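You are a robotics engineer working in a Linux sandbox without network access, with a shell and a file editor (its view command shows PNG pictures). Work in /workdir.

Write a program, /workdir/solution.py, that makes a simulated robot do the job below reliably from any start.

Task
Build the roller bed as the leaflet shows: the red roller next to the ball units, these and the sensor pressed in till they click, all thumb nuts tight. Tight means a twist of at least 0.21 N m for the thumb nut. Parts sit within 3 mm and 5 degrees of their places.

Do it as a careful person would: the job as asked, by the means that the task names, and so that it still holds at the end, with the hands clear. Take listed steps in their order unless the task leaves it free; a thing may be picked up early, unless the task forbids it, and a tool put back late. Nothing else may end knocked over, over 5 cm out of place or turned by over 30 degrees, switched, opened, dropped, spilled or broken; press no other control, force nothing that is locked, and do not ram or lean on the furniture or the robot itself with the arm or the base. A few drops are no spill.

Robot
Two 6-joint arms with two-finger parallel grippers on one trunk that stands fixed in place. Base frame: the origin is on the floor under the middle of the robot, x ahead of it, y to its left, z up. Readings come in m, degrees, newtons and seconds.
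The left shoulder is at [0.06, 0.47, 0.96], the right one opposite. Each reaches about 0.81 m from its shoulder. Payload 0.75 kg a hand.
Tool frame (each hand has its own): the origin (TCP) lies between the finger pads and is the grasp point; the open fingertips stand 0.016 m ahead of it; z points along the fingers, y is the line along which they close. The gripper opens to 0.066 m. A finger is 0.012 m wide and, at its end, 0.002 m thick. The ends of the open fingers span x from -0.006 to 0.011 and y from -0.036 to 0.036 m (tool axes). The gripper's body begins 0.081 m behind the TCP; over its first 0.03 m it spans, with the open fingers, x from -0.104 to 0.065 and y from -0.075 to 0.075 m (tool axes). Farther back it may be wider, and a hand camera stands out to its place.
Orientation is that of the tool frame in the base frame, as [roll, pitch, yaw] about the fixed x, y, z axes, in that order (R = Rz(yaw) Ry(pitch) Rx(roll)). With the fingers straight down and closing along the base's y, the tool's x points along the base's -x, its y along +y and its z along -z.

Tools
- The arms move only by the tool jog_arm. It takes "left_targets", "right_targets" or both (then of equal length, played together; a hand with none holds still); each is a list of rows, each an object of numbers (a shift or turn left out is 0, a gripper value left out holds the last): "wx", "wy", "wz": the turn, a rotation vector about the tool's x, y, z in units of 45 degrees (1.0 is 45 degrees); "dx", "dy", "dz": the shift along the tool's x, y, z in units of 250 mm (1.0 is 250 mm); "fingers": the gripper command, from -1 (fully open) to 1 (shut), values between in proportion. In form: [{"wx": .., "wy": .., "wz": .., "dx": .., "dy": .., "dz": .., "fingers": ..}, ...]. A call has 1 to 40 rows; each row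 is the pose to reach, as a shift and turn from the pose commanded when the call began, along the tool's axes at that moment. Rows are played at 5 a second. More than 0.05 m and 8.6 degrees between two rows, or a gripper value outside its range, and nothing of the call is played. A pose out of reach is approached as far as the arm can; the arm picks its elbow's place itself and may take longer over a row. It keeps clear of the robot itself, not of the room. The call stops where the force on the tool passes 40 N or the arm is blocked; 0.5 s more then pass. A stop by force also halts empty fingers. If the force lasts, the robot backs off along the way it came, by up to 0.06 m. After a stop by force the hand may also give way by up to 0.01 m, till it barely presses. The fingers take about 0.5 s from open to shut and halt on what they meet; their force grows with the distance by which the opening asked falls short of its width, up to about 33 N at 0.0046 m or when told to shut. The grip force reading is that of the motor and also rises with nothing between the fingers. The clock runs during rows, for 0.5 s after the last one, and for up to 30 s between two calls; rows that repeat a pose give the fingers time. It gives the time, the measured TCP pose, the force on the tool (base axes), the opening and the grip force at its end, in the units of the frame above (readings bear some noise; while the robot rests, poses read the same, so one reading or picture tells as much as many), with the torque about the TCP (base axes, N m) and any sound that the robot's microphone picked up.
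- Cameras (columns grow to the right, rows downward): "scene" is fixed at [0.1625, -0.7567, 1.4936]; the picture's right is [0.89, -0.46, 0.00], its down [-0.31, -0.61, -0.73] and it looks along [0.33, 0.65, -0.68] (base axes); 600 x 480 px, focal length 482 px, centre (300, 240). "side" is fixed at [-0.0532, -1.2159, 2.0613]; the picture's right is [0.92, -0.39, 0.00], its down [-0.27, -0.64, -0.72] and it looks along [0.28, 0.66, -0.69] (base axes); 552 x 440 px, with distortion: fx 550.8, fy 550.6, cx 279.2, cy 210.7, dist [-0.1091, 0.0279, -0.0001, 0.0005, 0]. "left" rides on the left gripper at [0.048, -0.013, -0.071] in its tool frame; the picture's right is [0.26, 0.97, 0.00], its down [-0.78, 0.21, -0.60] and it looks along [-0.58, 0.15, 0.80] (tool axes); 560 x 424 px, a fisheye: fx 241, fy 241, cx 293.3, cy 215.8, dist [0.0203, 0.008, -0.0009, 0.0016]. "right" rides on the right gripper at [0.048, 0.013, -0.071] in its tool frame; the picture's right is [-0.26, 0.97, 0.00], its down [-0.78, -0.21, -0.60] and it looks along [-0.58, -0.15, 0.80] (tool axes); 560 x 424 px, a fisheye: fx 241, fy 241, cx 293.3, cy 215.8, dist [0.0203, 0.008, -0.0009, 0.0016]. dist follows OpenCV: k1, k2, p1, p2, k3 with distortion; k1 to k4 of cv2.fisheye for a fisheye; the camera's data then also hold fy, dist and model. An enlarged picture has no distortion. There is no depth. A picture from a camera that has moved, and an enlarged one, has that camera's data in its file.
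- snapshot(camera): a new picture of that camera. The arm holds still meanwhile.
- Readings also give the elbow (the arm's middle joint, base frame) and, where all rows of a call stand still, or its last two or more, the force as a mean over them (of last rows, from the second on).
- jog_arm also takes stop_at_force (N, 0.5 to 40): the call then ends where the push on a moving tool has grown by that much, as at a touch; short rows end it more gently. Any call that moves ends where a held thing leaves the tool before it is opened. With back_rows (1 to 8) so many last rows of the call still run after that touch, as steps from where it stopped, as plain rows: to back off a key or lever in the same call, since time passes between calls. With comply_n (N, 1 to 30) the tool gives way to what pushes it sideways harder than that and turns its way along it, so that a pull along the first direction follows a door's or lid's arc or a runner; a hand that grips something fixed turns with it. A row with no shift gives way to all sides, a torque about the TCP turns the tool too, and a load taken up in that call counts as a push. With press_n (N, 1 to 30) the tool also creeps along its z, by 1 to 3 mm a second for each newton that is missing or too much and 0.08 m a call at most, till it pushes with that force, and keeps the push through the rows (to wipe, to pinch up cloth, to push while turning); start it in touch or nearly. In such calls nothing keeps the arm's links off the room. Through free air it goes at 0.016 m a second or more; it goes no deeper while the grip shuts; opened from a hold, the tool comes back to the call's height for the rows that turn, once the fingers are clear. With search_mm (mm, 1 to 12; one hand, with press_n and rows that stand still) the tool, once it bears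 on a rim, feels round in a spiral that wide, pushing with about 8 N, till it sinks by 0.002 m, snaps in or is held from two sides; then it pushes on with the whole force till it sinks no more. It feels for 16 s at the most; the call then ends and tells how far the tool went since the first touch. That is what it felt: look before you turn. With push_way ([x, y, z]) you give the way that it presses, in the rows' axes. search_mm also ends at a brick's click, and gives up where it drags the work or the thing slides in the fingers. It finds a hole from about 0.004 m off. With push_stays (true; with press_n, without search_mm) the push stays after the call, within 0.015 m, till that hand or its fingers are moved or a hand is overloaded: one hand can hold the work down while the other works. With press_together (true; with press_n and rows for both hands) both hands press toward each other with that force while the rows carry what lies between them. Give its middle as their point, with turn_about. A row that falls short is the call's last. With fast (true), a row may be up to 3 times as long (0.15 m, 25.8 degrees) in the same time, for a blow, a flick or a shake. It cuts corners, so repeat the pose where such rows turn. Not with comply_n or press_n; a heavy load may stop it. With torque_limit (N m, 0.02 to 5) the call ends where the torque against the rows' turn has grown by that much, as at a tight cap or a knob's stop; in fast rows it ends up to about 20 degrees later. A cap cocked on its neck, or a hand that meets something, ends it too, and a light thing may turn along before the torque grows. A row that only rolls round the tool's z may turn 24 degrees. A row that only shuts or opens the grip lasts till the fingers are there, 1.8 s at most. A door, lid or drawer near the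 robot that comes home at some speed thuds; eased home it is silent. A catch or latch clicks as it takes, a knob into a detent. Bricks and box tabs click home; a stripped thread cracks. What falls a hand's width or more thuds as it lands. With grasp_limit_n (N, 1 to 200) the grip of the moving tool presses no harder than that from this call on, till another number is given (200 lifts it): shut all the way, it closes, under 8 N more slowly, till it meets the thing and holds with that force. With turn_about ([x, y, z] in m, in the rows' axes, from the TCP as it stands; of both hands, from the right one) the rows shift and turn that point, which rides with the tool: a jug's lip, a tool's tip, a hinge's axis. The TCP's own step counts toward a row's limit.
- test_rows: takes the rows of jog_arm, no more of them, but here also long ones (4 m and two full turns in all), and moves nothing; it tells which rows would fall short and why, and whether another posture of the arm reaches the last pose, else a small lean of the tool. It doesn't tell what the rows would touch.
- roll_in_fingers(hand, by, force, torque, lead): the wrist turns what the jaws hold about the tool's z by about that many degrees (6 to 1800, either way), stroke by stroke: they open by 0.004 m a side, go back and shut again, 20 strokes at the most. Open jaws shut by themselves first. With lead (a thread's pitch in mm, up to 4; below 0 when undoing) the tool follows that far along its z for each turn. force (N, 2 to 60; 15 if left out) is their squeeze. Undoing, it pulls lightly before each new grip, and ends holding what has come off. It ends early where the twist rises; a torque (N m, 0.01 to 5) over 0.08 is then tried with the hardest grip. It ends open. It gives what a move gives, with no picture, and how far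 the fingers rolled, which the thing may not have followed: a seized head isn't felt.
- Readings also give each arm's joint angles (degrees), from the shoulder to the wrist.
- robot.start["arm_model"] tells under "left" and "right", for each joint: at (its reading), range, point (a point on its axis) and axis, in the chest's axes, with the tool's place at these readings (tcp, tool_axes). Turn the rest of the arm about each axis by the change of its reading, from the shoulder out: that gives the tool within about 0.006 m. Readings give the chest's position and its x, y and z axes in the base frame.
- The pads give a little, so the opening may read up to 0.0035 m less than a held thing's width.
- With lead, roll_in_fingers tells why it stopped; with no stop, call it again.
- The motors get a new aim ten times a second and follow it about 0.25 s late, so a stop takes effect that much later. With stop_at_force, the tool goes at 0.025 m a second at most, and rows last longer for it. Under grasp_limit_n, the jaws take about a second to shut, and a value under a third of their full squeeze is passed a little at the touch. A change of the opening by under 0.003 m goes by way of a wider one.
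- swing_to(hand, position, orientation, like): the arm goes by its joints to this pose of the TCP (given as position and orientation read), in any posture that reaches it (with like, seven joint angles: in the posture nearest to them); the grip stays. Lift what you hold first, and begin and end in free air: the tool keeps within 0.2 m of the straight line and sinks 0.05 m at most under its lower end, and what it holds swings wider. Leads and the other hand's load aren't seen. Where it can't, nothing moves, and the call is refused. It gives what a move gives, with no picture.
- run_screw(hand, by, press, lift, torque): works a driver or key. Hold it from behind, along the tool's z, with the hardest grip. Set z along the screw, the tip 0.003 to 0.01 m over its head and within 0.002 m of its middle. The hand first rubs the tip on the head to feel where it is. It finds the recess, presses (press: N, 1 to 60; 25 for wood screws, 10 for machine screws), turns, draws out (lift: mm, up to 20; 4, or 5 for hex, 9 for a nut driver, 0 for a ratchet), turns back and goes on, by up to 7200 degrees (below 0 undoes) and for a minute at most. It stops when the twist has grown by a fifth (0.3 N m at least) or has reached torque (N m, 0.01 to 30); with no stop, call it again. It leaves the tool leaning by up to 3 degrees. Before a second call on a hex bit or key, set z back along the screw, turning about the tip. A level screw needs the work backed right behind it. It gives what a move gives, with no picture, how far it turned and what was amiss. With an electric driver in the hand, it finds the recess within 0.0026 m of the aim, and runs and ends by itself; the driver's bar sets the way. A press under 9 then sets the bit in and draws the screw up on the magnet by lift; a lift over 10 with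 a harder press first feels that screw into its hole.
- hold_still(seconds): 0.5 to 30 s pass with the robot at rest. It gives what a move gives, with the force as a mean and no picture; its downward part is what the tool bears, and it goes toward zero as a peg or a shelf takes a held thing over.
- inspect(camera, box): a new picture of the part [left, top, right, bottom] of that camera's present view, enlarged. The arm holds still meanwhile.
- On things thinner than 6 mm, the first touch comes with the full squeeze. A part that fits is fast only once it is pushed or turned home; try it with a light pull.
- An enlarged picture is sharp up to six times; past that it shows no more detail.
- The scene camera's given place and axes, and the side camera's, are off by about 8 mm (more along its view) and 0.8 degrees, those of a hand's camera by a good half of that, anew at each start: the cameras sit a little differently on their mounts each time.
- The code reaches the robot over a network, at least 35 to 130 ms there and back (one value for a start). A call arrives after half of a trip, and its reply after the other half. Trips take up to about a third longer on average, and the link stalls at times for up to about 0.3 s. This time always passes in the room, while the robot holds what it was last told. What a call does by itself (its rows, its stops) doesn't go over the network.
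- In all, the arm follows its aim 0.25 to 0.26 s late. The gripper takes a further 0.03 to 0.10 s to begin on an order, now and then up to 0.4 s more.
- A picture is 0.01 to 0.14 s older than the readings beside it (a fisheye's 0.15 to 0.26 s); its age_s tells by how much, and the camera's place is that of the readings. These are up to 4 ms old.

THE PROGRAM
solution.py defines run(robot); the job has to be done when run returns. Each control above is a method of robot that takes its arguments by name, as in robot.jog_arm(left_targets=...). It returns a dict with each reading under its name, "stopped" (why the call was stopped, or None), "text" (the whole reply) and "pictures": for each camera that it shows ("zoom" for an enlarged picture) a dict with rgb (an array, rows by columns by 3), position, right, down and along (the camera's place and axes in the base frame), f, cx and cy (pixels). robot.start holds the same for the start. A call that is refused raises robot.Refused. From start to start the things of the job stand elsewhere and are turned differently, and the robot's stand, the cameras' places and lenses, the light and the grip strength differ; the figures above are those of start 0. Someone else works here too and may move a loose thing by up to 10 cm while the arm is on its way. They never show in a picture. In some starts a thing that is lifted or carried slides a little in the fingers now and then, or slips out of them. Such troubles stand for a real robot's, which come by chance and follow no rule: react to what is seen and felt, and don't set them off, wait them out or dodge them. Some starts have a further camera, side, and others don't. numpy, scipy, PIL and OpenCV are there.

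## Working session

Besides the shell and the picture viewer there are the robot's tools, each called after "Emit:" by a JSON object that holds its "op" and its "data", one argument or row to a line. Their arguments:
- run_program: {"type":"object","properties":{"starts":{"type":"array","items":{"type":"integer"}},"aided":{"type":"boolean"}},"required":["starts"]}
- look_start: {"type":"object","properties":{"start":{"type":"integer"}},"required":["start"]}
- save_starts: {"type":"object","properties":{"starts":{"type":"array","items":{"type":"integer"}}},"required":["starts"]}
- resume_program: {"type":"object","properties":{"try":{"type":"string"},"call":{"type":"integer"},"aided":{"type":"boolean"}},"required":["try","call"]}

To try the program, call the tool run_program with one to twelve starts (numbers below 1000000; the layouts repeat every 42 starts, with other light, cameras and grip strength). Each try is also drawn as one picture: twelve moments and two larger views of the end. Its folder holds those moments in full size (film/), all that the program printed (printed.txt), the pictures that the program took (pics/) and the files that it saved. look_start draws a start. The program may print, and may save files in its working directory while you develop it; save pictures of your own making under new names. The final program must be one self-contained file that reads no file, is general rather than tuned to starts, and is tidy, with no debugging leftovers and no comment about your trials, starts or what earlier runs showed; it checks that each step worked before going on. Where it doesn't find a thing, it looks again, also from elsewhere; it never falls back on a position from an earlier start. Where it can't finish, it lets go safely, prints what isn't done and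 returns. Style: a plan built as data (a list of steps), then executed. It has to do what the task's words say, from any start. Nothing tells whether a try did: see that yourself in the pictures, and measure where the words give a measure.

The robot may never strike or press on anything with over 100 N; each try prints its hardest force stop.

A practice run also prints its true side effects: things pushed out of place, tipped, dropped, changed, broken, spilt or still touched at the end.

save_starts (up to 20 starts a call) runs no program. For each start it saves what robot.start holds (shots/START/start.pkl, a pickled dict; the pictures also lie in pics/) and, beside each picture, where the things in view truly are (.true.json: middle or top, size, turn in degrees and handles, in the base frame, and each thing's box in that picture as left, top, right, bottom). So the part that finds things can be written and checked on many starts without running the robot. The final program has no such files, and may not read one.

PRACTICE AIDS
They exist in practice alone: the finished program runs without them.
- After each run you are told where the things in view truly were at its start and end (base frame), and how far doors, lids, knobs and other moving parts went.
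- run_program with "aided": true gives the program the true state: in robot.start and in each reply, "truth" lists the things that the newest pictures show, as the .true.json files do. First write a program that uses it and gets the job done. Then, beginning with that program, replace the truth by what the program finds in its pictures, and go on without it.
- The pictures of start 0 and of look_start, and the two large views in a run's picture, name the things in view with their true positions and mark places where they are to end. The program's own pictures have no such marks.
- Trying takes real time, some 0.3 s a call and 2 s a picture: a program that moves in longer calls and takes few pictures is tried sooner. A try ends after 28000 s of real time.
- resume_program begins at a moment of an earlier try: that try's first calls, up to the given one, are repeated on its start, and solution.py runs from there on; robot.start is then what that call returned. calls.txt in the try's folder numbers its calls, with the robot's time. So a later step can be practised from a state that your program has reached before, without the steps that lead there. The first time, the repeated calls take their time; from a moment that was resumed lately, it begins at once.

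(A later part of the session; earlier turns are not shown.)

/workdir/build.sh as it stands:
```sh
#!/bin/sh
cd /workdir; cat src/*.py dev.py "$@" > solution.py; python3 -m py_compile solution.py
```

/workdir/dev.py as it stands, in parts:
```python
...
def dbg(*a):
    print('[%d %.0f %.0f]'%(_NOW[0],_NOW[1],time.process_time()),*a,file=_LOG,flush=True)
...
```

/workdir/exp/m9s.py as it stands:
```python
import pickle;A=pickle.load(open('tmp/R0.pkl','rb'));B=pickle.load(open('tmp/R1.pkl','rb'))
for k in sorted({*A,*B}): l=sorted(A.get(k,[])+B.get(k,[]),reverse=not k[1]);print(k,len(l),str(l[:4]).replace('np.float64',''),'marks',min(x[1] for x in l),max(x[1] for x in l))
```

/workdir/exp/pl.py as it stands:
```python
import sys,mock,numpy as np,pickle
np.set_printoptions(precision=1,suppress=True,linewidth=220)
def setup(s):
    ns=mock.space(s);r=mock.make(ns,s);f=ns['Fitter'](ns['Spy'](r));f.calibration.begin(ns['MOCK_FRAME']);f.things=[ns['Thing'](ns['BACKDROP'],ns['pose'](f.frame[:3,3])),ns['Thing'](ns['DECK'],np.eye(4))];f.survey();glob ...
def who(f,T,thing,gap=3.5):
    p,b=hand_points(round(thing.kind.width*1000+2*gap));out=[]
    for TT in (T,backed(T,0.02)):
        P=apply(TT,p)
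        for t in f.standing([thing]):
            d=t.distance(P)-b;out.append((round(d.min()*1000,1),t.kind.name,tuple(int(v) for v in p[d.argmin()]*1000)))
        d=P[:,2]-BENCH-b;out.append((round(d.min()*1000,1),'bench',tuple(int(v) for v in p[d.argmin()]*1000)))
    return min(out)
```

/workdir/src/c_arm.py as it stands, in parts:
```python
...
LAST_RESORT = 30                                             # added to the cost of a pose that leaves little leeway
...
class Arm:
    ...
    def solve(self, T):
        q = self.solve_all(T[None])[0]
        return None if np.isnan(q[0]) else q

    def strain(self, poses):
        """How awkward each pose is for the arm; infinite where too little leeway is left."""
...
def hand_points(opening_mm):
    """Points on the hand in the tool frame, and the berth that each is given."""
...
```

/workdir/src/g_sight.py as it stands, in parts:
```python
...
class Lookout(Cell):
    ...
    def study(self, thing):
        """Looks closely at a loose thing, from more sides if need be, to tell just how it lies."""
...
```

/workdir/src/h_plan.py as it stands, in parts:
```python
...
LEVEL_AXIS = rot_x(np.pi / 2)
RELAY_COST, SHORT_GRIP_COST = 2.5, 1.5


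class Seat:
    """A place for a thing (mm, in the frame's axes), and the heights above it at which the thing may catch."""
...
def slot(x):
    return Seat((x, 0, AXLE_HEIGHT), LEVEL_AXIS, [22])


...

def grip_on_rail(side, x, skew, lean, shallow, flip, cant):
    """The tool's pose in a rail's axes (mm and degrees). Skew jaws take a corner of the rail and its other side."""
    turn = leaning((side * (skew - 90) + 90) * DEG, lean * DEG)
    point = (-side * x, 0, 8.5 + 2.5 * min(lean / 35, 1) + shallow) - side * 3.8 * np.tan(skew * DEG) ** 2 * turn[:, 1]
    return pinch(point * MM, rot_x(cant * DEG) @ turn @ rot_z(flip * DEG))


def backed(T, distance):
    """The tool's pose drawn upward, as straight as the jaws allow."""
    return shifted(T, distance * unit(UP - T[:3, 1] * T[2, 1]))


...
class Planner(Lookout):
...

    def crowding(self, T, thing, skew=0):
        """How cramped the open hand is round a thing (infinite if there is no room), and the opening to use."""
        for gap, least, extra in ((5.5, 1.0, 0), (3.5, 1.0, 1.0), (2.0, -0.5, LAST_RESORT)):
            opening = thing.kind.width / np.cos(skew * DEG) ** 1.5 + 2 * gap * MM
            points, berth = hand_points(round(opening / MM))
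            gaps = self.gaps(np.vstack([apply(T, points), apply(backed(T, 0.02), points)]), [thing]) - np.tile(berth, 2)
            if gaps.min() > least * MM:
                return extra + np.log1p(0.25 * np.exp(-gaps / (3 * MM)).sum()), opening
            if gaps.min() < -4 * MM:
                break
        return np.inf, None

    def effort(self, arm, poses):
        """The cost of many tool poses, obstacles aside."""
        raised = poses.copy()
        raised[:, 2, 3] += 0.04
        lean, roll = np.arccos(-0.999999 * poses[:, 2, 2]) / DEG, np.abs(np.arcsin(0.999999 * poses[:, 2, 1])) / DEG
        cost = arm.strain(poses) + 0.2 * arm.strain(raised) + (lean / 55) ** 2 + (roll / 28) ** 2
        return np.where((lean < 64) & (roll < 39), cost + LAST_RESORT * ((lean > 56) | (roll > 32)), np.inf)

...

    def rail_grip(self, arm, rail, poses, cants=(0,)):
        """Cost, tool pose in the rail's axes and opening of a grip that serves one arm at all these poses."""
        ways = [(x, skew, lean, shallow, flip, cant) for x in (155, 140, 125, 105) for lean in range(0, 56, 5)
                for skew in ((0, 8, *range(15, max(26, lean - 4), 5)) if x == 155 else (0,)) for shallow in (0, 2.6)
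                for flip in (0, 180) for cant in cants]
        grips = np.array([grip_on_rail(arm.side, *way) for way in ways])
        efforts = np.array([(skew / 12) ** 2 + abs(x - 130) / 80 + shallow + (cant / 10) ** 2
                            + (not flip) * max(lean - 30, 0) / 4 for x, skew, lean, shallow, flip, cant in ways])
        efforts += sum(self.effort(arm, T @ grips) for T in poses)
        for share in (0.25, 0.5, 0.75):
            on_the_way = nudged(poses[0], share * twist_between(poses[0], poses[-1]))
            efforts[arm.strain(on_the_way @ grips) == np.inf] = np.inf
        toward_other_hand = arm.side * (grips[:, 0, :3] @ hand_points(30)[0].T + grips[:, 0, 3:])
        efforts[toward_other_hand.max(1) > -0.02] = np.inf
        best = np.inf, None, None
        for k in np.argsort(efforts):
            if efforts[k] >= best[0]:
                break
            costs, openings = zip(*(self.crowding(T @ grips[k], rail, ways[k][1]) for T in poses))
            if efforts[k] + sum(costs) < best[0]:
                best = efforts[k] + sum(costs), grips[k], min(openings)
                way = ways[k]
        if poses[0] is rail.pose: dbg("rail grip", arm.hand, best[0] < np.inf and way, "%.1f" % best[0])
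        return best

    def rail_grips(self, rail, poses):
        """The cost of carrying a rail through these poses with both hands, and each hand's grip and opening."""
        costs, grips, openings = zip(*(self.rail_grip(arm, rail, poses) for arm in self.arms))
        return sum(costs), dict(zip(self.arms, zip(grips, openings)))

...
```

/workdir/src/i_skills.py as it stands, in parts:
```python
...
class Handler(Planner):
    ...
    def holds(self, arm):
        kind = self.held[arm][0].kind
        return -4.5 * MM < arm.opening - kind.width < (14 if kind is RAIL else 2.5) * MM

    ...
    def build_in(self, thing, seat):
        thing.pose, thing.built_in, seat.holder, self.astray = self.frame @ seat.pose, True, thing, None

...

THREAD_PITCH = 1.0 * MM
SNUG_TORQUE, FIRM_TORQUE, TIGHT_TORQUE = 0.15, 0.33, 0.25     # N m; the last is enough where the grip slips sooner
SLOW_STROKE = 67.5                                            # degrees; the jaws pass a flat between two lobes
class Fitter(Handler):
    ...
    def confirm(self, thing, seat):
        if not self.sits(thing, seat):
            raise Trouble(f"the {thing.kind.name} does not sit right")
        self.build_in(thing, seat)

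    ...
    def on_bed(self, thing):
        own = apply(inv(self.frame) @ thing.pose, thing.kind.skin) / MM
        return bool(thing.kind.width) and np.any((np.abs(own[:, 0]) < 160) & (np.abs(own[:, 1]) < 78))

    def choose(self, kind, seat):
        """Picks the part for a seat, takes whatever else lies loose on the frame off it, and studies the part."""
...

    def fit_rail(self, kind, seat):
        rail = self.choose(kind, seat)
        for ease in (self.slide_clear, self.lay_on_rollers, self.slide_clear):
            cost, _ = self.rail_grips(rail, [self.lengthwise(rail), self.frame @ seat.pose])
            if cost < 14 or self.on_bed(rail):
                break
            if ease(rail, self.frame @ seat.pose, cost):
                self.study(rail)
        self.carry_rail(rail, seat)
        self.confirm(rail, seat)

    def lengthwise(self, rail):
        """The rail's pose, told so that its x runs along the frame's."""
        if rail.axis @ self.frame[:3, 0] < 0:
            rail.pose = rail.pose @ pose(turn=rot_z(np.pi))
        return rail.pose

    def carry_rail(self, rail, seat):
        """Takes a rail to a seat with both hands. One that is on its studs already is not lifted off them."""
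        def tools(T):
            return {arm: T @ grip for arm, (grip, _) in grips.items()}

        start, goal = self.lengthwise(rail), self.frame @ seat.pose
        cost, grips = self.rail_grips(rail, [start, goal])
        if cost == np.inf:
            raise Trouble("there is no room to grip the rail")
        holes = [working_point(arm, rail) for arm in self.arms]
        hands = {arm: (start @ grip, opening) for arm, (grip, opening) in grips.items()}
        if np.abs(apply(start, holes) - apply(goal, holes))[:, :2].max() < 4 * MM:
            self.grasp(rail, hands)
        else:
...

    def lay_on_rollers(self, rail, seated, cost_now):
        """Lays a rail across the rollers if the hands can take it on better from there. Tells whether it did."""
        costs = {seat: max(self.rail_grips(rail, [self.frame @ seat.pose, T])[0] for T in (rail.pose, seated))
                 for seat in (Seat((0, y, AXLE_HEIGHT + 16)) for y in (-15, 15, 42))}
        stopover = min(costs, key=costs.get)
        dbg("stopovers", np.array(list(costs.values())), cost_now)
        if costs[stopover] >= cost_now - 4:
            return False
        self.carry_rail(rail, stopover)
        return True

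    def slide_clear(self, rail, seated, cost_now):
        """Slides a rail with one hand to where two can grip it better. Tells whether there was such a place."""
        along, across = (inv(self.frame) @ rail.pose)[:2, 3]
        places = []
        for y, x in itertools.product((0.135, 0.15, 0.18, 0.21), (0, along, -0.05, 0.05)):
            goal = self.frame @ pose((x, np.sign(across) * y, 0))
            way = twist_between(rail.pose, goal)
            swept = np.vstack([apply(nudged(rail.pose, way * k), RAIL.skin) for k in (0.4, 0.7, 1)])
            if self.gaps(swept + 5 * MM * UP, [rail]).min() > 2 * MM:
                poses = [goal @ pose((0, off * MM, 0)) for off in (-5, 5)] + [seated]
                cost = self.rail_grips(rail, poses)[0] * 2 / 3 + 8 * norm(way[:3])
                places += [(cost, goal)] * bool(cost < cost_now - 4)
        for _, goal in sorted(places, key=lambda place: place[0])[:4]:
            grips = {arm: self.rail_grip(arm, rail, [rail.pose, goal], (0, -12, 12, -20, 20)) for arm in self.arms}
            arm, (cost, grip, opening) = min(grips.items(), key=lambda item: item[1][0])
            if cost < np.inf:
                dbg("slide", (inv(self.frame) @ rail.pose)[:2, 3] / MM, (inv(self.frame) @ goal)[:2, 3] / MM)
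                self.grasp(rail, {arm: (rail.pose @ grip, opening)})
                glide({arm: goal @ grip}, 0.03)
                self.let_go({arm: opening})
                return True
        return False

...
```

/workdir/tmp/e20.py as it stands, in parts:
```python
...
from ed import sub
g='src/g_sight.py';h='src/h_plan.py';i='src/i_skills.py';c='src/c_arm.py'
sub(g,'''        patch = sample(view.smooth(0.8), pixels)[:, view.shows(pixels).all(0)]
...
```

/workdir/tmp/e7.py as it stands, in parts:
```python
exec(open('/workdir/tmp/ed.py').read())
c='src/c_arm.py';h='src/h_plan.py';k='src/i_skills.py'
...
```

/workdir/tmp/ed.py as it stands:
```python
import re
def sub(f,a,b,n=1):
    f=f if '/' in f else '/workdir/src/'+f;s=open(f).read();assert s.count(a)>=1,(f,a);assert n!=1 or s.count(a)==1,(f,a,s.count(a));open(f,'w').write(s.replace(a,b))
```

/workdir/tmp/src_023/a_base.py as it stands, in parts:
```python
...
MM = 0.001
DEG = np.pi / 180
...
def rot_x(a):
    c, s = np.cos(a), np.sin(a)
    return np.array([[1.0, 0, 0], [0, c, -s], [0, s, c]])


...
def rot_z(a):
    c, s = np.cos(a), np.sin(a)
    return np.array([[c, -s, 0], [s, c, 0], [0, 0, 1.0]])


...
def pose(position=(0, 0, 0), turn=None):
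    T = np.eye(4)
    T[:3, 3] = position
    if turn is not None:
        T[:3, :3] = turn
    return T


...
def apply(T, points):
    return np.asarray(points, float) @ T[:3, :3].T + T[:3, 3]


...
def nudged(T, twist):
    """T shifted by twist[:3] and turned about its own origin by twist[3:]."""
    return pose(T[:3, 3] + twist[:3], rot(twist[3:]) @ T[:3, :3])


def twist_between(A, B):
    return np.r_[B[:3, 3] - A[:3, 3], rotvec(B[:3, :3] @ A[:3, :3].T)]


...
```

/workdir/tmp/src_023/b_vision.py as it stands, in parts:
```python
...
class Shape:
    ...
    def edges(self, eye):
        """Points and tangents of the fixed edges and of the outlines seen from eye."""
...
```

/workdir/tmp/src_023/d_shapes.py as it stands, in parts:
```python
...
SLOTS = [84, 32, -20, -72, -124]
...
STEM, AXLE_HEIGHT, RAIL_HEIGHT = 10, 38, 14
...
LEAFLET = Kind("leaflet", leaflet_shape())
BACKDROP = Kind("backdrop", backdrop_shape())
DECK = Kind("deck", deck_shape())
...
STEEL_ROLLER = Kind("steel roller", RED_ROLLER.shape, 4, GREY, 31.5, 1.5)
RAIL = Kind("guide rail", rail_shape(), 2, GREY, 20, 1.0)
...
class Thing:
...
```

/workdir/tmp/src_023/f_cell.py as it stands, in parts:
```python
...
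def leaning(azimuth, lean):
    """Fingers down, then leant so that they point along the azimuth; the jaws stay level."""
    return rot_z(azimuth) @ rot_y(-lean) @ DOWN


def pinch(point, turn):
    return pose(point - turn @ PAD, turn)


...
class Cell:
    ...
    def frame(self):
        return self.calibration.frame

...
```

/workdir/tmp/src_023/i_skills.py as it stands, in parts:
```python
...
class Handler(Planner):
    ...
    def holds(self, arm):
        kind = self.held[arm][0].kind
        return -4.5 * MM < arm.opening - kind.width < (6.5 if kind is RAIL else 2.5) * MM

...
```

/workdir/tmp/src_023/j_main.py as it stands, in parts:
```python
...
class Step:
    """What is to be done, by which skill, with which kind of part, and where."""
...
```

```bash
cd /workdir; for s in 69 111; do ./lg 025 $s | sed -n '/STEP put on the far/,$p' | sed '/TROUBLE/q' | grep -v -E "sight|study" | sed -E 's/np.float64//g' | uniq -f3 | cut -c1-140; done; ./lg 025 69 | grep -A14 "short" | grep -E "leg|in hand|hover|lowered|down|seated" | cut -c1-130
```

```text
[469 883 152] STEP put on the far guide rail
[473 893 153] rail grip left False inf
[473 893 153] rail grip right (155, 25, 45, 0, 180, 0) 9.1
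[473 893 154] rail grip left False inf
[473 893 154] rail grip right (155, 25, 45, 0, 180, 0) 9.1
[473 893 155] stopovers [inf 93.31 57.12] inf
[473 893 155] rail grip left (155, 25, 55, 2.6, 0, 0) 20.3
[473 893 155] rail grip right (155, 15, 40, 0, 180, 0) 5.2
[476 908 155] close left guide rail 1.00 n 249 [-0.29 0.77 -2.44 0.19 -0.15 -0.04]
[477 908 155] close right guide rail 0.99 n 101 [0.72 -0.62 0.03 0.08 -0.04 0.09]
[479 912 155] at grip [0.1 0.39 0.2] [-0.42 -0.55 0.16]
[480 913 155] shut [23.8, 22.0]
[483 917 155] in hand left guide rail 0.93 n 63 [5.46 -2.16 5.52 -1.53 -0.36 1.92]
[484 917 155] in hand right guide rail 0.99 n 89 [7.41 -0.26 1.2 0.54 0.03 -2.45]
[493 943 157] rail grip left (155, 40, 55, 0, 180, 0) 48.9
[493 943 157] rail grip right (155, 25, 45, 0, 180, 0) 8.3
[493 943 157] rail grip left (155, 40, 55, 0, 180, 0) 48.9
[493 943 157] rail grip right (155, 25, 45, 0, 180, 0) 8.3
[496 957 157] close left guide rail 0.90 n 153 [0.28 1.02 0.76 0.04 -3.45 0.04]
[497 957 157] close right guide rail 0.97 n 110 [0.36 -0.39 -0.71 -0.05 0.03 0.23]
[502 966 157] at grip [-0.29 -0.81 -0.04] [0.42 -0.51 0.17]
[503 967 157] shut [26.0, 23.4]
[506 970 158] in hand left guide rail 0.99 n 188 [4.3 -0.63 -0.6 -0.86 1.57 0.63]
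[507 970 158] in hand right guide rail 0.97 n 98 [7.83 2.1 2.73 1.2 0.01 -2.8]
[508 972 158] STOPPED jog_arm stopped in row 4 (left hand): the held thing left the tool; the commanded pose is now the measured one
[508 972 158] TROUBLE stopped in row 4 (left hand): the held thing left the tool; the commanded pose is now the measured one
[445 887 165] STEP put on the far guide rail
[449 897 165] rail grip left False inf
[449 897 165] rail grip right (155, 25, 45, 0, 180, 0) 9.1
[449 897 166] rail grip left False inf
[449 897 166] rail grip right (155, 25, 45, 0, 180, 0) 9.1
[449 897 167] stopovers [inf 95.09 58.89] inf
[449 897 167] rail grip left (155, 25, 55, 2.6, 0, 0) 20.4
[449 897 167] rail grip right (155, 15, 40, 0, 180, 0) 5.2
[452 911 167] close left guide rail 0.96 n 279 [-0.09 1.21 -1.82 0.11 -0.38 -0.14]
[453 911 167] close right guide rail 0.99 n 103 [0.66 0.11 -0.62 -0.15 0.04 0.08]
[456 917 167] at grip [0.14 -0.33 -0.22] [-0.53 0.22 -0.41]
[457 918 167] shut [23.8, 22.0]
[460 922 168] in hand left guide rail 0.45 n 98 [-0.73 0.28 -0.14 0.42 -0.57 -0.45]
[460 922 168] wider 0.44 [6.09 0.47 -11.72 4.06 2.19 1.09] 
[461 922 168] in hand right guide rail 0.93 n 92 [6.44 0.16 1.85 0.53 0.11 -1.91]
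[464 929 168] STOPPED jog_arm stopped in row 2 (left hand): the held thing left the tool; the commanded pose is now the measured one
[464 929 168] TROUBLE stopped in row 2 (left hand): the held thing left the tool; the commanded pose is now the measured one
[287 562 125] leg steel roller right 120 short cost 2.5+4.2 then 0.0 [-20 0 38] [0 -1 0]
[299 595 126] in hand right steel roller 0.53 n 199 [0.49 0.15 -0.62 -0.01 -0.82 -0.14]
[303 601 126] in hand right steel roller 0.59 n 200 [0.01 -0.17 -0.6 0 0.75 0.11]
[312 614 127] hover [-0.26 -0.22 -1.17] ['[-21 -0 66] y-90 t4']
[313 618 127] lowered [-0.74 0.24 -4.66] [-6.3 -5.1 -0.9]
[314 619 127] down [-0.56 0.03 -2.39] [-8.4 -7.6 -1.9]
[319 626 127] seated? steel roller 0.62 [-0.27 -0.91 -0.12] 1.2
[325 639 136] leg steel roller left 120 short cost 3.2+6.7 then 0.0 [-72 0 38] [0 -1 0]
[337 664 136] in hand left steel roller 0.69 n 195 [-1.5 0.17 2.22 -0.05 0.85 0.07]
[341 670 137] in hand left steel roller 0.65 n 186 [-0.17 -0.42 0.08 -0 0.28 0.46]
[343 674 137] hover [-0.19 -0.14 0.06] ['[-72 1 64] y-90 t37']
[344 677 137] lowered [-1.12 1.44 -8.01] [-10.4 8.4 0.6]
[348 681 138] in hand left steel roller 0.63 n 186 [0.25 -0.14 -0.05 -0 -0.18 0.16]
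```

```bash
cd /workdir && python3 - <<'E'
exec(open('tmp/ed.py').read())
s=open('src/h_plan.py').read()
a=s.index('def grip_on_rail');b=s.index('def backed')
s=s[:a]+'''class RailGrip:
    """A way to hold one end of a rail (mm and degrees): the tool's pose in the rail's axes, and its drawbacks.

    For more reach the jaws are set skew, or canted so far that they take two opposite edges."""

    def __init__(self, side, x, lean, flip, skew=0, cant=0, shallow=0):
        self.by_edges = cant >= 30
        self.width = (24.4 if self.by_edges else 20 / np.cos(skew * DEG) ** 1.5) * MM
        self.cost = ((skew / 11) ** 2 + abs(x - 130) / 80 + shallow * (1 + skew / 8) + (not flip) * max(lean - 30, 0) / 4
                     + (2 + ((cant - 35) / 8) ** 2 if self.by_edges else (cant / 10) ** 2))
        y, z = (1, 6) if self.by_edges else (0, 8.5 + 2.5 * min(lean / 35, 1) + shallow)
        turn = rot_x(cant * DEG) @ leaning((side * (skew - 90) + 90) * DEG, lean * DEG) @ rot_z(flip * DEG)
        self.pose = pinch(np.array([-side * x, y, z]) * MM, turn)


@functools.lru_cache(maxsize=None)
def grips_on_rail(side, sliding):
    """All ways to hold that end of a rail which keep the hand off the other one."""
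    ways = [dict(x=x, cant=cant) for x in (155, 140, 125, 105) for cant in ((0, -12, 12, -20, 20) if sliding else (0,))]
    ways += [dict(x=155, skew=skew) for skew in (8, 15, 20, 25)]
    ways += [dict(way, shallow=2.6) for way in ways]
    ways += [dict(x=x, cant=cant) for x in (157, 150, 143, 98) for cant in (30, 35, 40, 45)]
    grips = [RailGrip(side, lean=lean, flip=flip, **way) for way in ways for lean in range(0, 56, 5) for flip in (0, 180)]
    return [grip for grip in grips if (side * apply(grip.pose, hand_points(30)[0])[:, 0]).max() < -0.02]


'''+s[b:]
a=s.index('    def rail_grip(');b=s.index('    def rail_grips(')
s=s[:a]+'''    def rail_grip(self, arm, rail, poses, sliding=False):
        """Cost, tool pose in the rail's axes and opening of a grip that serves one arm at all these poses."""
        grips, best = grips_on_rail(arm.side, sliding), (np.inf, None, None)
        own = np.array([grip.pose for grip in grips])
        tools = np.array([T @ own for T in poses])
        tools[-1, :, 2, 3] += [FINGER_BENEATH * grip.by_edges for grip in grips]
        efforts = [grip.cost for grip in grips] + sum(self.effort(arm, stage) for stage in tools)
        for share in (0.25, 0.5, 0.75):
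            on_the_way = nudged(poses[0], share * twist_between(poses[0], poses[-1]))
            efforts[arm.strain(on_the_way @ own) == np.inf] = np.inf
        for k in np.argsort(efforts):
            if efforts[k] >= best[0]:
                break
            costs, openings = zip(*(self.crowding(T, rail, grips[k].width) for T in tools[:, k]))
            if efforts[k] + sum(costs) < best[0]:
                best = efforts[k] + sum(costs), own[k], min(openings)
                way = grips[k].way
        if poses[0] is rail.pose: dbg("rail grip", arm.hand, best[0] < np.inf and way, "%.1f" % best[0])
        return best

'''+s[b:]
s=s.replace("        self.by_edges = cant >= 30\n","        self.by_edges = cant >= 30\n        self.way = dict(x=x, l=lean, f=flip, s=skew, c=cant, h=shallow)  # dev\n").replace("way = grips[k].way","way = grips[k].way  # dev")
open('src/h_plan.py','w').write(s)
sub('h_plan.py','def crowding(self, T, thing, skew=0):','def crowding(self, T, thing, width=None):')
sub('h_plan.py','thing.kind.width / np.cos(skew * DEG) ** 1.5 + 2','(width or thing.kind.width) + 2')
sub('h_plan.py','''RELAY_COST, SHORT_GRIP_COST = 2.5, 1.5
''','''RELAY_COST, SHORT_GRIP_COST = 2.5, 1.5
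FINGER_BENEATH = 13 * MM     # how far a fingertip reaches under a rail that is held by its edges
''')
sub('i_skills.py','[rail.pose, goal], (0, -12, 12, -20, 20))','[rail.pose, goal], sliding=True)')
sub('i_skills.py','(14 if kind is RAIL else 2.5)','(6.5 if kind is RAIL else 2.5)')
s=open('src/i_skills.py').read()
a=s.index('    def fit_rail(');b=s.index('    def lengthwise')
s=s[:a]+'''    def fit_rail(self, kind, seat):
        rail = self.choose(kind, seat)
        for _ in range(4):
            cost, stop = self.next_stop(rail, seat)
            if cost < AWKWARD_RAIL and stop is seat:
                break
            if self.on_bed(rail) or not self.slide_clear(rail, self.frame @ stop.pose, cost):
                if stop is seat:
                    break
                self.carry_rail(rail, stop)
            self.study(rail)
        self.carry_rail(rail, seat)
        self.confirm(rail, seat)

    def next_stop(self, rail, seat):
        """The cost of a rail's next leg and where it ends: on the seat, or across the rollers for a new grip."""
        def leg(start, stop):
            return self.rail_grips(rail, [start, self.frame @ stop.pose])[0]

        start = self.lengthwise(rail)
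        first, to_go = {seat: leg(start, seat)}, {seat: 0.0}
        if first[seat] >= AWKWARD_RAIL:
            for stop in (Seat((0, y, AXLE_HEIGHT + 16)) for y in (42, 15, -12, -40)):
                to_go[stop] = 4 + min(99 * LAST_RESORT, *(leg(self.frame @ stop.pose, s) + to_go[s] for s in to_go))
                first[stop] = leg(start, stop)
        stop = min(first, key=lambda stop: first[stop] + to_go[stop])
        dbg("stopovers", np.array(list(first.values())), np.array(list(to_go.values())), stop.pose[1, 3])
        return first[stop], stop

'''+s[b:]
a=s.index('    def lay_on_rollers(');b=s.index('    def slide_clear')
s=s[:a]+s[b:]
s=s.replace('''THREAD_PITCH = 1.0 * MM
''','''AWKWARD_RAIL = 14                                             # from this cost on, an easier way is sought
THREAD_PITCH = 1.0 * MM
''')
open('src/i_skills.py','w').write(s)
E
./build.sh exp/x0.py; (./py mock.py 27 | uniq -c & ./py mock.py 42028 | uniq -c; wait); for s in 27 42028; do ./ml $s "TROUBLE|stopovers|slide"; grep -B2 "close left guide" tmp/mock_start$s/log.txt | grep "rail grip" | tr -d "'" ; done
```

```text
      1 The roller bed is built.
      1 42028 ok time 1070 calls 423 pics 185
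     10 put on the far guide rail: there is no room to grip the rail
      1 Not done: put on the far guide rail; put on the near guide rail; tighten the far left thumb nut; tighten the far right thumb nut; tighten the near left thumb nut; tighten the near right thumb nut
      1 27 ok time 1779 calls 665 pics 374
stopovers [ inf 54.71 11.97 7.3 5.26] [ 0. 2974. 2974. 2974. 2974.] -0.04
stopovers [ inf 15.67 9.67 6.15 4.4 ] [ 0. 2974. 2974. 2974. 2974.] -0.04
stopovers [ inf 15.65 9.66 6.14 4.39] [ 0. 2974. 2974. 2974. 2974.] -0.04
stopovers [ inf 15.64 9.66 6.14 4.39] [ 0. 2974. 2974. 2974. 2974.] -0.04
TROUBLE there is no room to grip the rail
[295 499 60] rail grip left {x: 155, l: 40, f: 180, s: 0, c: 0, h: 0} 3.9
[295 499 60] rail grip right {x: 125, l: 10, f: 0, s: 0, c: 0, h: 0} 1.4
[315 537 65] rail grip left {x: 155, l: 35, f: 180, s: 8, c: 0, h: 0} 3.4
[315 537 65] rail grip right {x: 125, l: 10, f: 0, s: 0, c: 0, h: 0} 1.0
[329 566 71] rail grip left {x: 155, l: 35, f: 180, s: 8, c: 0, h: 0} 3.4
[329 566 71] rail grip right {x: 125, l: 10, f: 0, s: 0, c: 0, h: 0} 1.0
[343 594 76] rail grip left {x: 155, l: 35, f: 180, s: 8, c: 0, h: 0} 3.4
[343 594 76] rail grip right {x: 125, l: 10, f: 0, s: 0, c: 0, h: 0} 1.0
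[375 635 83] rail grip left {x: 155, l: 35, f: 180, s: 8, c: 0, h: 0} 3.4
[375 635 83] rail grip right {x: 125, l: 10, f: 0, s: 0, c: 0, h: 0} 1.0
[389 664 88] rail grip left {x: 155, l: 35, f: 180, s: 8, c: 0, h: 0} 3.4
[389 664 88] rail grip right {x: 125, l: 10, f: 0, s: 0, c: 0, h: 0} 1.0
[403 692 93] rail grip left {x: 155, l: 35, f: 180, s: 8, c: 0, h: 0} 3.4
[403 692 94] rail grip right {x: 125, l: 10, f: 0, s: 0, c: 0, h: 0} 1.0
[417 721 99] rail grip left {x: 155, l: 35, f: 180, s: 8, c: 0, h: 0} 3.4
[417 721 99] rail grip right {x: 125, l: 10, f: 0, s: 0, c: 0, h: 0} 1.0
[449 762 105] rail grip left {x: 155, l: 35, f: 180, s: 8, c: 0, h: 0} 3.4
[449 762 105] rail grip right {x: 125, l: 10, f: 0, s: 0, c: 0, h: 0} 1.0
[463 791 111] rail grip left {x: 155, l: 35, f: 180, s: 8, c: 0, h: 0} 3.4
[463 791 111] rail grip right {x: 125, l: 10, f: 0, s: 0, c: 0, h: 0} 1.0
[477 819 115] rail grip left {x: 155, l: 35, f: 180, s: 8, c: 0, h: 0} 3.4
[477 819 115] rail grip right {x: 125, l: 10, f: 0, s: 0, c: 0, h: 0} 1.0
[491 847 120] rail grip left {x: 155, l: 35, f: 180, s: 8, c: 0, h: 0} 3.4
[491 847 120] rail grip right {x: 125, l: 10, f: 0, s: 0, c: 0, h: 0} 1.0
[523 889 126] rail grip left {x: 155, l: 35, f: 180, s: 8, c: 0, h: 0} 3.4
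[523 889 127] rail grip right {x: 125, l: 10, f: 0, s: 0, c: 0, h: 0} 1.0
[537 917 132] rail grip left {x: 155, l: 35, f: 180, s: 8, c: 0, h: 0} 3.4
[537 917 132] rail grip right {x: 125, l: 10, f: 0, s: 0, c: 0, h: 0} 1.0
[551 946 137] rail grip left {x: 155, l: 35, f: 180, s: 8, c: 0, h: 0} 3.4
[551 946 137] rail grip right {x: 125, l: 10, f: 0, s: 0, c: 0, h: 0} 1.0
[565 974 142] rail grip left {x: 155, l: 35, f: 180, s: 8, c: 0, h: 0} 3.4
[565 974 142] rail grip right {x: 125, l: 10, f: 0, s: 0, c: 0, h: 0} 1.0
[597 1016 148] rail grip left {x: 155, l: 35, f: 180, s: 8, c: 0, h: 0} 3.4
[597 1016 149] rail grip right {x: 125, l: 10, f: 0, s: 0, c: 0, h: 0} 1.0
[611 1044 153] rail grip left {x: 155, l: 35, f: 180, s: 8, c: 0, h: 0} 3.4
[611 1044 153] rail grip right {x: 125, l: 10, f: 0, s: 0, c: 0, h: 0} 1.0
[625 1073 156] rail grip left {x: 155, l: 35, f: 180, s: 8, c: 0, h: 0} 3.4
[625 1073 156] rail grip right {x: 125, l: 10, f: 0, s: 0, c: 0, h: 0} 1.0
[639 1101 161] rail grip left {x: 155, l: 35, f: 180, s: 8, c: 0, h: 0} 3.4
[639 1101 161] rail grip right {x: 125, l: 10, f: 0, s: 0, c: 0, h: 0} 1.0
[671 1143 168] rail grip left {x: 155, l: 35, f: 180, s: 8, c: 0, h: 0} 3.4
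[671 1143 168] rail grip right {x: 125, l: 10, f: 0, s: 0, c: 0, h: 0} 1.0
[685 1171 173] rail grip left {x: 155, l: 35, f: 180, s: 8, c: 0, h: 0} 3.4
[685 1171 173] rail grip right {x: 125, l: 10, f: 0, s: 0, c: 0, h: 0} 1.0
[699 1199 178] rail grip left {x: 155, l: 35, f: 180, s: 8, c: 0, h: 0} 3.4
[699 1199 178] rail grip right {x: 125, l: 10, f: 0, s: 0, c: 0, h: 0} 1.0
[713 1228 183] rail grip left {x: 155, l: 35, f: 180, s: 8, c: 0, h: 0} 3.4
[713 1228 183] rail grip right {x: 125, l: 10, f: 0, s: 0, c: 0, h: 0} 1.0
[745 1269 189] rail grip left {x: 155, l: 35, f: 180, s: 8, c: 0, h: 0} 3.4
[745 1269 189] rail grip right {x: 125, l: 10, f: 0, s: 0, c: 0, h: 0} 1.0
[759 1298 194] rail grip left {x: 155, l: 35, f: 180, s: 8, c: 0, h: 0} 3.4
[759 1298 194] rail grip right {x: 125, l: 10, f: 0, s: 0, c: 0, h: 0} 1.0
[773 1326 199] rail grip left {x: 155, l: 35, f: 180, s: 8, c: 0, h: 0} 3.4
[773 1326 199] rail grip right {x: 125, l: 10, f: 0, s: 0, c: 0, h: 0} 1.0
[787 1355 203] rail grip left {x: 155, l: 35, f: 180, s: 8, c: 0, h: 0} 3.4
[787 1355 203] rail grip right {x: 125, l: 10, f: 0, s: 0, c: 0, h: 0} 1.0
[819 1396 209] rail grip left {x: 155, l: 35, f: 180, s: 8, c: 0, h: 0} 3.4
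[819 1396 209] rail grip right {x: 125, l: 10, f: 0, s: 0, c: 0, h: 0} 1.0
[833 1425 214] rail grip left {x: 155, l: 35, f: 180, s: 8, c: 0, h: 0} 3.4
[833 1425 215] rail grip right {x: 125, l: 10, f: 0, s: 0, c: 0, h: 0} 1.0
[847 1453 220] rail grip left {x: 155, l: 35, f: 180, s: 8, c: 0, h: 0} 3.4
[847 1453 220] rail grip right {x: 125, l: 10, f: 0, s: 0, c: 0, h: 0} 1.0
[861 1481 225] rail grip left {x: 155, l: 35, f: 180, s: 8, c: 0, h: 0} 3.4
[861 1481 225] rail grip right {x: 125, l: 10, f: 0, s: 0, c: 0, h: 0} 1.0
[893 1523 231] rail grip left {x: 155, l: 35, f: 180, s: 8, c: 0, h: 0} 3.4
[893 1523 231] rail grip right {x: 125, l: 10, f: 0, s: 0, c: 0, h: 0} 1.0
[907 1551 235] rail grip left {x: 155, l: 35, f: 180, s: 8, c: 0, h: 0} 3.4
[907 1551 235] rail grip right {x: 125, l: 10, f: 0, s: 0, c: 0, h: 0} 1.0
[921 1580 239] rail grip left {x: 155, l: 35, f: 180, s: 8, c: 0, h: 0} 3.4
[921 1580 239] rail grip right {x: 125, l: 10, f: 0, s: 0, c: 0, h: 0} 1.0
[935 1608 244] rail grip left {x: 155, l: 35, f: 180, s: 8, c: 0, h: 0} 3.4
[935 1608 244] rail grip right {x: 125, l: 10, f: 0, s: 0, c: 0, h: 0} 1.0
[967 1650 250] rail grip left {x: 155, l: 35, f: 180, s: 8, c: 0, h: 0} 3.4
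[967 1650 250] rail grip right {x: 125, l: 10, f: 0, s: 0, c: 0, h: 0} 1.0
[981 1678 255] rail grip left {x: 155, l: 35, f: 180, s: 8, c: 0, h: 0} 3.4
[981 1678 255] rail grip right {x: 125, l: 10, f: 0, s: 0, c: 0, h: 0} 1.0
[995 1707 259] rail grip left {x: 155, l: 35, f: 180, s: 8, c: 0, h: 0} 3.4
[995 1707 259] rail grip right {x: 125, l: 10, f: 0, s: 0, c: 0, h: 0} 1.0
[1009 1735 264] rail grip left {x: 155, l: 35, f: 180, s: 8, c: 0, h: 0} 3.4
[1009 1735 264] rail grip right {x: 125, l: 10, f: 0, s: 0, c: 0, h: 0} 1.0
stopovers [ inf 18.11 8.04 6.49 5.19] [ 0. 50.54 50.48 50.87 59.27] -0.012
stopovers [46.87 8.24 5.54 4.28 4.41] [ 0. 50.54 50.48 50.87 59.27] 0.07200000000000001
stopovers [3.89] [0.] -0.07200000000000001
[296 514 61] rail grip left {x: 155, l: 45, f: 180, s: 0, c: 0, h: 0} 4.6
[296 514 61] rail grip right {x: 155, l: 0, f: 0, s: 0, c: 0, h: 0} 1.8
[316 553 63] rail grip left {x: 157, l: 40, f: 0, s: 0, c: 30, h: 0} 43.9
[316 553 63] rail grip right {x: 155, l: 25, f: 180, s: 8, c: 0, h: 0} 3.0
[350 611 64] rail grip left {x: 155, l: 20, f: 0, s: 0, c: 0, h: 0} 2.2
[350 611 64] rail grip right {x: 140, l: 0, f: 0, s: 0, c: 0, h: 0} 1.7
```

```bash
cd /workdir && cat > exp/far2.py <<'E'
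exec(open('exp/pl.py').read())
f=setup(27)
f.things=[t for t in f.things if t.kind in (DECK,LEAFLET,BACKDROP)]+[Thing(STEEL_ROLLER,f.frame@slot(x).pose) for x in SLOTS]
arm=f.left
for name,p in (('seat',(0,72,58)),('stop42',(0,42,54))):
    rail=Thing(RAIL,f.frame@Seat(p).pose);print(name)
    for c,l in ((40,30),(40,35),(40,40),(45,25),(45,30),(45,35)):
        o=[]
        for x in (160,150,143):
            g=RailGrip(1,x,l,180,cant=c);T=rail.pose@g.pose;q=arm.solve(T)
            if q is not None: o+=['|',x,'%.1f'%f.effort(arm,T[None])[0],(q/DEG).round()[[1,3,4,5]],*who(f,T,rail,2.2+3.5)]
        print('  ',c,l,*o)
E
./py exp/far2.py | sed -E 's/ +/ /g; s/steel //g; s/\. / /g'
```

```text
seat
 40 30 | 160 inf [ 68 -21 30 -93.] 3.6 frame (-1, 17, 16)
 40 35 | 160 inf [ 68 -34 30 -81.] 3.5 frame (-1, 17, 16)
 40 40
 45 25 | 160 inf [ 66 -6 22 -105.] 3.0 frame (-1, 17, 16) | 150 inf [ 68 -4 24 -108.] 3.0 frame (-1, 17, 16) | 143 inf [ 69 -3 26 -109.] 3.0 frame (-1, 17, 16)
 45 30 | 160 inf [ 65 -24 21 -88.] 2.8 frame (-1, 17, 16) | 150 inf [ 67 -21 22 -91.] 2.8 frame (-1, 17, 16) | 143 inf [ 69 -18 23 -94.] 2.8 frame (-1, 17, 16)
 45 35 | 160 inf [ 66 -41 22 -70.] 2.7 frame (-1, 17, 16) | 150 inf [ 68 -38 23 -75.] 2.7 frame (-1, 17, 16) | 143 inf [ 69 -35 23 -78.] 2.7 frame (-1, 17, 16)
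stop42
 40 30 | 160 inf [ 60 -27 21 -88.] 13.1 frame (8, -17, 16) | 150 inf [ 61 -23 22 -91.] 6.5 roller (8, 17, 16) | 143 inf [ 62 -21 23 -94.] 0.6 roller (8, 17, 16)
 40 35 | 160 inf [ 61 -44 22 -70.] 13.3 frame (3, -17, 16) | 150 inf [ 62 -41 22 -74.] 6.7 roller (8, 17, 16) | 143 inf [ 63 -39 23 -76.] 0.9 roller (8, 17, 16)
 40 40 | 160 inf [ 62 -58 25 -56.] 13.3 frame (3, -17, 16) | 150 inf [ 63 -55 25 -59.] 6.9 roller (8, 17, 16) | 143 inf [ 64 -53 25 -62.] 1.1 roller (8, 17, 16)
 45 25 | 160 inf [ 59 -4 14 -108.] 13.7 frame (8, -17, 16) | 150 inf [ 60 -2 16 -111.] 6.0 roller (8, 17, 16) | 143 inf [ 61 0 17 -113.] -0.2 roller (8, 17, 16)
 45 30 | 160 inf [ 59 -33 13 -79.] 14.0 frame (3, -17, 16) | 150 inf [ 60 -28 14 -85.] 6.1 roller (8, 17, 16) | 143 inf [ 61 -24 15 -88.] -0.0 roller (8, 17, 16)
 45 35 | 160 inf [ 59 -57 16 -54.] 14.0 frame (3, -17, 16) | 150 inf [ 61 -53 16 -59.] 6.2 roller (8, 17, 16) | 143 inf [ 61 -49 16 -63.] 0.2 roller (8, 17, 16)
```

```bash
cd /workdir && python3 - <<'E'
exec(open('tmp/ed.py').read())
sub('h_plan.py','''    def effort(self, arm, poses):
        """The cost of many tool poses, obstacles aside."""''','''    def effort(self, arm, poses, level_jaws=True):
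        """The cost of many tool poses, obstacles aside."""''')
sub('h_plan.py','''        lean, roll = np.arccos(-0.999999 * poses[:, 2, 2]) / DEG, np.abs(np.arcsin(0.999999 * poses[:, 2, 1])) / DEG
''','''        lean = np.arccos(-0.999999 * poses[:, 2, 2]) / DEG
        roll = np.abs(np.arcsin(0.999999 * poses[:, 2, 1])) / DEG * level_jaws
''')
sub('h_plan.py','''        own = np.array([grip.pose for grip in grips])
        tools = np.array([T @ own for T in poses])
        tools[-1, :, 2, 3] += [FINGER_BENEATH * grip.by_edges for grip in grips]
        efforts = [grip.cost for grip in grips] + sum(self.effort(arm, stage) for stage in tools)
''','''        own, by_edges = np.array([grip.pose for grip in grips]), np.array([grip.by_edges for grip in grips])
        tools = np.array([T @ own for T in poses])
        tools[-1, :, 2, 3] += FINGER_BENEATH * by_edges
        efforts = [grip.cost for grip in grips] + sum(self.effort(arm, stage, ~by_edges) for stage in tools)
''')
sub('h_plan.py','for x in (157, 150, 143, 98) for cant in (30, 35, 40, 45)]','for x in (156, 150) for cant in (30, 35, 40, 43)]')
sub('h_plan.py','(2 + ((cant - 35) / 8) ** 2 if','(3 + ((cant - 35) / 8) ** 2 if')
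sub('i_skills.py','(42, 15, -12, -40)','(48, 20, -10, -40)')
sub('i_skills.py','''4 + min(99 * LAST_RESORT, *(leg(self.frame @ stop.pose, s) + to_go[s] for s in to_go))''','''4 + min(leg(self.frame @ stop.pose, then) + to_go[then] for then in to_go)''')
E
./build.sh exp/x0.py; (./py mock.py 27 | uniq -c & ./py mock.py 42028 | uniq -c; wait); for s in 27 42028; do N=6 ./ml $s "TROUBLE|stopovers|slide"; grep -B2 "close left guide" tmp/mock_start$s/log.txt | grep "rail grip" | tr -d "'" | head -8; done; cat exp/x1.py; ls exp/x*.py; grep -l resume -r exp/*.py; sed -n '486,494p' runs/025_start69/calls.txt | tr '\n' ';'
```

```text
      1 The roller bed is built.
      1 42028 ok time 1070 calls 423 pics 185
      1 The roller bed is built.
      1 27 ok time 1066 calls 429 pics 187
stopovers [ inf inf 12.67 7.55 5.26] [ 0. 51.66 68.15 68.73 79.19] -0.01
stopovers [88.26 13.04 8.56 6.73 6.52] [ 0. 51.66 68.15 68.73 79.19] 0.048
stopovers [47.73 14.28 13.25 13.68 15.42] [ 0. 51.66 68.15 68.73 79.19] 0.07200000000000001
stopovers [4.46] [0.] -0.07200000000000001
[295 499 66] rail grip left {x: 155, l: 45, f: 180, s: 8, c: 0, h: 0} 5.4
[295 499 66] rail grip right {x: 155, l: 20, f: 0, s: 0, c: 0, h: 0} 2.2
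[315 539 73] rail grip left {x: 156, l: 25, f: 0, s: 0, c: 35, h: 0} 7.5
[315 539 73] rail grip right {x: 155, l: 40, f: 180, s: 15, c: 0, h: 0} 5.5
[335 582 81] rail grip left {x: 156, l: 25, f: 0, s: 0, c: 43, h: 0} 41.3
[335 582 82] rail grip right {x: 156, l: 5, f: 0, s: 0, c: 30, h: 0} 6.5
[371 634 84] rail grip left {x: 155, l: 25, f: 0, s: 0, c: 0, h: 0} 2.5
[371 634 85] rail grip right {x: 125, l: 10, f: 0, s: 0, c: 0, h: 0} 2.0
stopovers [ inf 20.5 13.44 6.58 5.19] [ 0. 16.4 16.28 16.51 24.93] -0.01
stopovers [12.51] [0.] 0.07200000000000001
stopovers [3.89] [0.] -0.07200000000000001
[296 514 63] rail grip left {x: 155, l: 45, f: 180, s: 0, c: 0, h: 0} 4.8
[296 514 64] rail grip right {x: 140, l: 0, f: 0, s: 0, c: 0, h: 0} 1.8
[316 553 64] rail grip left {x: 156, l: 45, f: 180, s: 0, c: 35, h: 0} 9.6
[316 553 64] rail grip right {x: 155, l: 25, f: 180, s: 8, c: 0, h: 0} 3.0
[350 611 66] rail grip left {x: 155, l: 20, f: 0, s: 0, c: 0, h: 0} 2.2
[350 611 66] rail grip right {x: 140, l: 0, f: 0, s: 0, c: 0, h: 0} 1.7
_confirm=Fitter.confirm
Fitter.tighten=lambda s,nut,seat:None
Fitter.confirm=lambda s,t,seat: s.build_in(t,seat) if t.kind is NUT else _confirm(s,t,seat)
exp/x0.py
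exp/x1.py
exp/x2.py
exp/x3.py
exp/x4.py
486 923.6 s jog_arm;487 927.0 s jog_arm;488 928.7 s jog_arm;489 930.9 s jog_arm;490 936.3 s jog_arm;491 943.1 s jog_arm;492 943.2 s inspect;493 944.2 s snapshot;494 950.1 s jog_arm;
```

```bash
cd /workdir && head -c 1500 exp/x2.py; echo ----; head -c 1500 exp/x3.py; echo ----; head -c 1200 exp/x4.py
```

```text
def run(robot):
    f=Fitter(Spy(robot));D=[];rng=np.random.default_rng(1)
    for arm in f.arms: arm.swing(arm.aim(arm.joints_for(home(arm))))
    for arm in f.arms:
        s=arm.side;bias=np.zeros(6);extra=np.zeros(6)
        for P,az,lean in (((0.54,0.12*s,0.93),-40*s,10),((0.54,0.12*s,0.93),-10*s,45),((0.64,0.16*s,0.93),-30*s,35),((0.42,0.1*s,0.93),-90*s,0)):
            T0=pinch(np.array(P),leaning(az*DEG,lean*DEG));q=arm.joints_for(T0)
            move({arm:arm.along([arm.q+(q-arm.q)*k/20 for k in range(1,21)],rest=2)});arm.drift*=0.5;bias*=0.5
            for trial in range(8):
                T=shifted(T0,rng.normal(size=3)*2*MM);q=arm.joints_for(T)
                if trial==4: keepd=arm.drift;arm.drift=np.zeros(3)
                for k in range(8):
                    before=arm.q.copy();miss=arm.miss(T)
                    if norm(miss[:2])<0.45*MM and abs(miss[2])<1.5*MM: break
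                    if trial<4:
                        if k: arm.drift=np.clip(arm.drift+0.3*miss,-4*MM,4*MM)
                        c=arm.along([q],rest=2)
                    else:
                        lead=np.sign(q-before)*(np.abs(q-before)>np.array([0.015,0.03,0.03,0.08,0.06,0.2])*DEG)
                        c=[(arm.aim(q)+bias+lead*(extra+PLAY+LOADED_PLAY*abs(arm.weight_torques(q))),None)]*3+[(arm.aim(q)+bias,None)]
                    move({arm:c})
                    if trial>=4: e=q-arm.q;bias+=0.4*e*abs(lead);extra+=0.4*e*lead
                    D.append(dict(hand=arm.hand,----
def run(robot):
    f=Fitter(Spy(robot));arm=f.right;s=-1
    for a in f.arms: a.swing(a.aim(a.joints_for(home(a))))
    T0=pinch(np.array((0.54,0.12*s,0.93)),leaning(10*DEG,45*DEG));q=arm.joints_for(T0)
    move({arm:arm.along([arm.q+(q-arm.q)*k/20 for k in range(1,21)],rest=2)})
    def show(t): dbg(t,(arm.q-q)/DEG,arm.miss(T0)/MM)
    show('arrive')
    for k in range(3): arm.take(f.robot.hold_still(seconds=1.0));show('hold')
    for k in range(5): move({arm:[(arm.aim(q),None)]*2});show('same')
    for j,step in ((0,0.05),(3,0.15),(1,0.2),(2,0.1)):
        for k in (1,2,3,4,5,6,0,-2,-3,-4,0):
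            move({arm:[(arm.aim(q)+np.eye(6)[j]*k*step*DEG,None)]*2});show('j%d %.2f'%(j,k*step))
----
def run(robot):
    robot=Spy(robot);T0=list(robot.truth);c=Cell(robot);c.calibrate()
    for a in (c.left,c.right):
        P=c.frame[:3,3]+(0.2,a.side*0.05,0.08);c.face(a,P,0.45,a.side*20,55,0,25);keep(a.look(),'leaf',truth=robot.truth,frame=c.frame)
        for k,y in enumerate((0.11,0.33,0.55)):
            for x in (0.7,0.51,0.31)[::(-1)**k]:
                P=np.array([x,y*a.side,BENCH+0.01])
                try: c.face(a,P,0.41,0,8,0,27)
                except Trouble as e: dbg('TROUBLE',P,e);continue
                keep(a.look(P,0.175),'tile',truth=robot.truth,frame=c.frame,hand=a.hand)
    c.things=[t for t in c.things if t.kind is BACKDROP]+from_truth(T0)+[Thing(LEAFLET,pose(c.frame[:3,3]+(0.11,y,0))) for y in(-.12,.12)]
    for t in sorted(T0,key=lambda t:t['centre'][1]):
        k=KINDS.get(t['name']);P=np.array(t['centre']);a=c.nearer_arm(P)
        if k in(SENSOR,BALL_UNIT) or (k is NUT and (t['tilt']>3 or P[0]>0.5)) or (k in(RED_ROLLER,STEEL_ROLLER) and abs(P[2]-0.761)>0.0005):
            for aside,slant in((-45,32),(45,32)):
                try: c.face(a,P,0.17+k.radius,aside,slant,0,20)
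                except Trouble as e: dbg('TROUBLE',P,e);continue
            
```

```bash
cd /workdir && cat > exp/xr.py <<'E'
DONE,UNTIL=8,11
_plan=make_plan;_screens=Cell.screens
def make_plan():
    p=_plan();built=p[3:3+DONE]
    def screens(c,thing=None):
        return _screens(c,thing)+[(s.kind.shape,c.frame@s.seat.pose) for s in built if not s.seat.holder]
    Cell.screens=screens
    def mark(f):
        for s in built:
            t=Thing(s.kind,np.eye(4));f.things.append(t);f.build_in(t,s.seat)
    return p[:2]+[Step('mark',mark)]+p[2:3+UNTIL]
ATTEMPTS=4
E
./build.sh exp/xr.py; sed -n '466,470p' runs/025_start69/calls.txt | tr '\n' ';'
```

```text
466 878.1 s jog_arm;467 883.2 s jog_arm;468 883.3 s snapshot;469 883.5 s inspect;470 888.4 s jog_arm;
```

Emit:
{"op": "resume_program", "data": {
  "try": "025_start69",
  "call": 467,
  "aided": true
}}

```text
start 69: the program crashed; ended at 1028 s after 81 calls; force stops 0; side effects: none; picture: runs/026_start69/film.png
truly, at the start (base frame, m): steel roller middle [0.594, 0.463, 0.756], turned -149.0 degrees; steel roller middle [0.553, 0.299, 0.761], turned -86.0 degrees; steel roller middle [0.559, 0.199, 0.761], turned -86.0 degrees; steel roller middle [0.562, 0.149, 0.761], turned -86.0 degrees; brake roller middle [0.556, 0.249, 0.761], turned -86.0 degrees; guide rail middle [0.444, -0.076, 0.747], turned -90.0 degrees; guide rail middle [0.498, -0.058, 0.747], turned -88.0 degrees; ball unit middle [0.659, -0.31, 0.76], turned -76.0 degrees; ball unit middle [0.562, -0.562, 0.755], turned -21.0 degrees; pallet sensor middle [0.673, -0.369, 0.758], turned -76.0 degrees; thumb nut middle [0.53, -0.274, 0.754], turned 1.0 degrees; thumb nut middle [0.606, -0.42, 0.764], turned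 -161.0 degrees; thumb nut middle [0.469, -0.46, 0.749], turned 49.0 degrees; thumb nut middle [0.625, -0.486, 0.764], turned 23.0 degrees
truly, at the end (base frame, m): steel roller middle [0.625, 0.045, 0.778], turned -90.0 degrees; steel roller middle [0.626, -0.007, 0.778], turned -90.0 degrees; steel roller middle [0.625, -0.06, 0.778], turned -90.0 degrees; steel roller middle [0.626, -0.112, 0.778], turned -90.0 degrees; brake roller middle [0.624, -0.164, 0.778], turned -90.0 degrees; guide rail middle [0.445, -0.076, 0.747], turned -90.0 degrees; guide rail middle [0.498, -0.058, 0.747], turned -88.0 degrees; ball unit middle [0.661, -0.22, 0.779], turned -69.0 degrees; ball unit middle [0.589, -0.22, 0.779], turned 10.0 degrees; pallet sensor middle [0.625, -0.22, 0.777], turned -61.0 degrees; thumb nut middle [0.53, -0.274, 0.754], turned 1.0 degrees; thumb nut middle [0.606, -0.42, 0.764], turned -161.0 degrees; thumb nut middle [0.469, -0.46, 0.749], turned 49.0 degrees; thumb nut middle [0.625, -0.487, 0.764], turned 23.0 degrees
Traceback (most recent call last):
  File "solution.py", line 2462, in run
    step.carry_out(fitter)
    ~~~~~~~~~~~~~~^^^^^^^^
  File "solution.py", line 2429, in carry_out
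    self.skill(fitter, *((self.kind, self.seat) if self.seat else ()))
    ~~~~~~~~~~^^^^^^^^^^^^^^^^^^^^^^^^^^^^^^^^^^^^^^^^^^^^^^^^^^^^^^^^
  File "solution.py", line 1506, in find_parts
    self.survey()
    ~~~~~~~~~~~^^
  File "solution.py", line 1526, in survey
    self.refine_leaflet(views)
    ~~~~~~~~~~~~~~~~~~~^^^^^^^
  File "solution.py", line 1534, in refine_leaflet
    dbg("leaflet refined", fit.score, fit.count, tw(self.leaflet.pose, fit.pose))
                                                 ^^
NameError: name 'tw' is not defined
```

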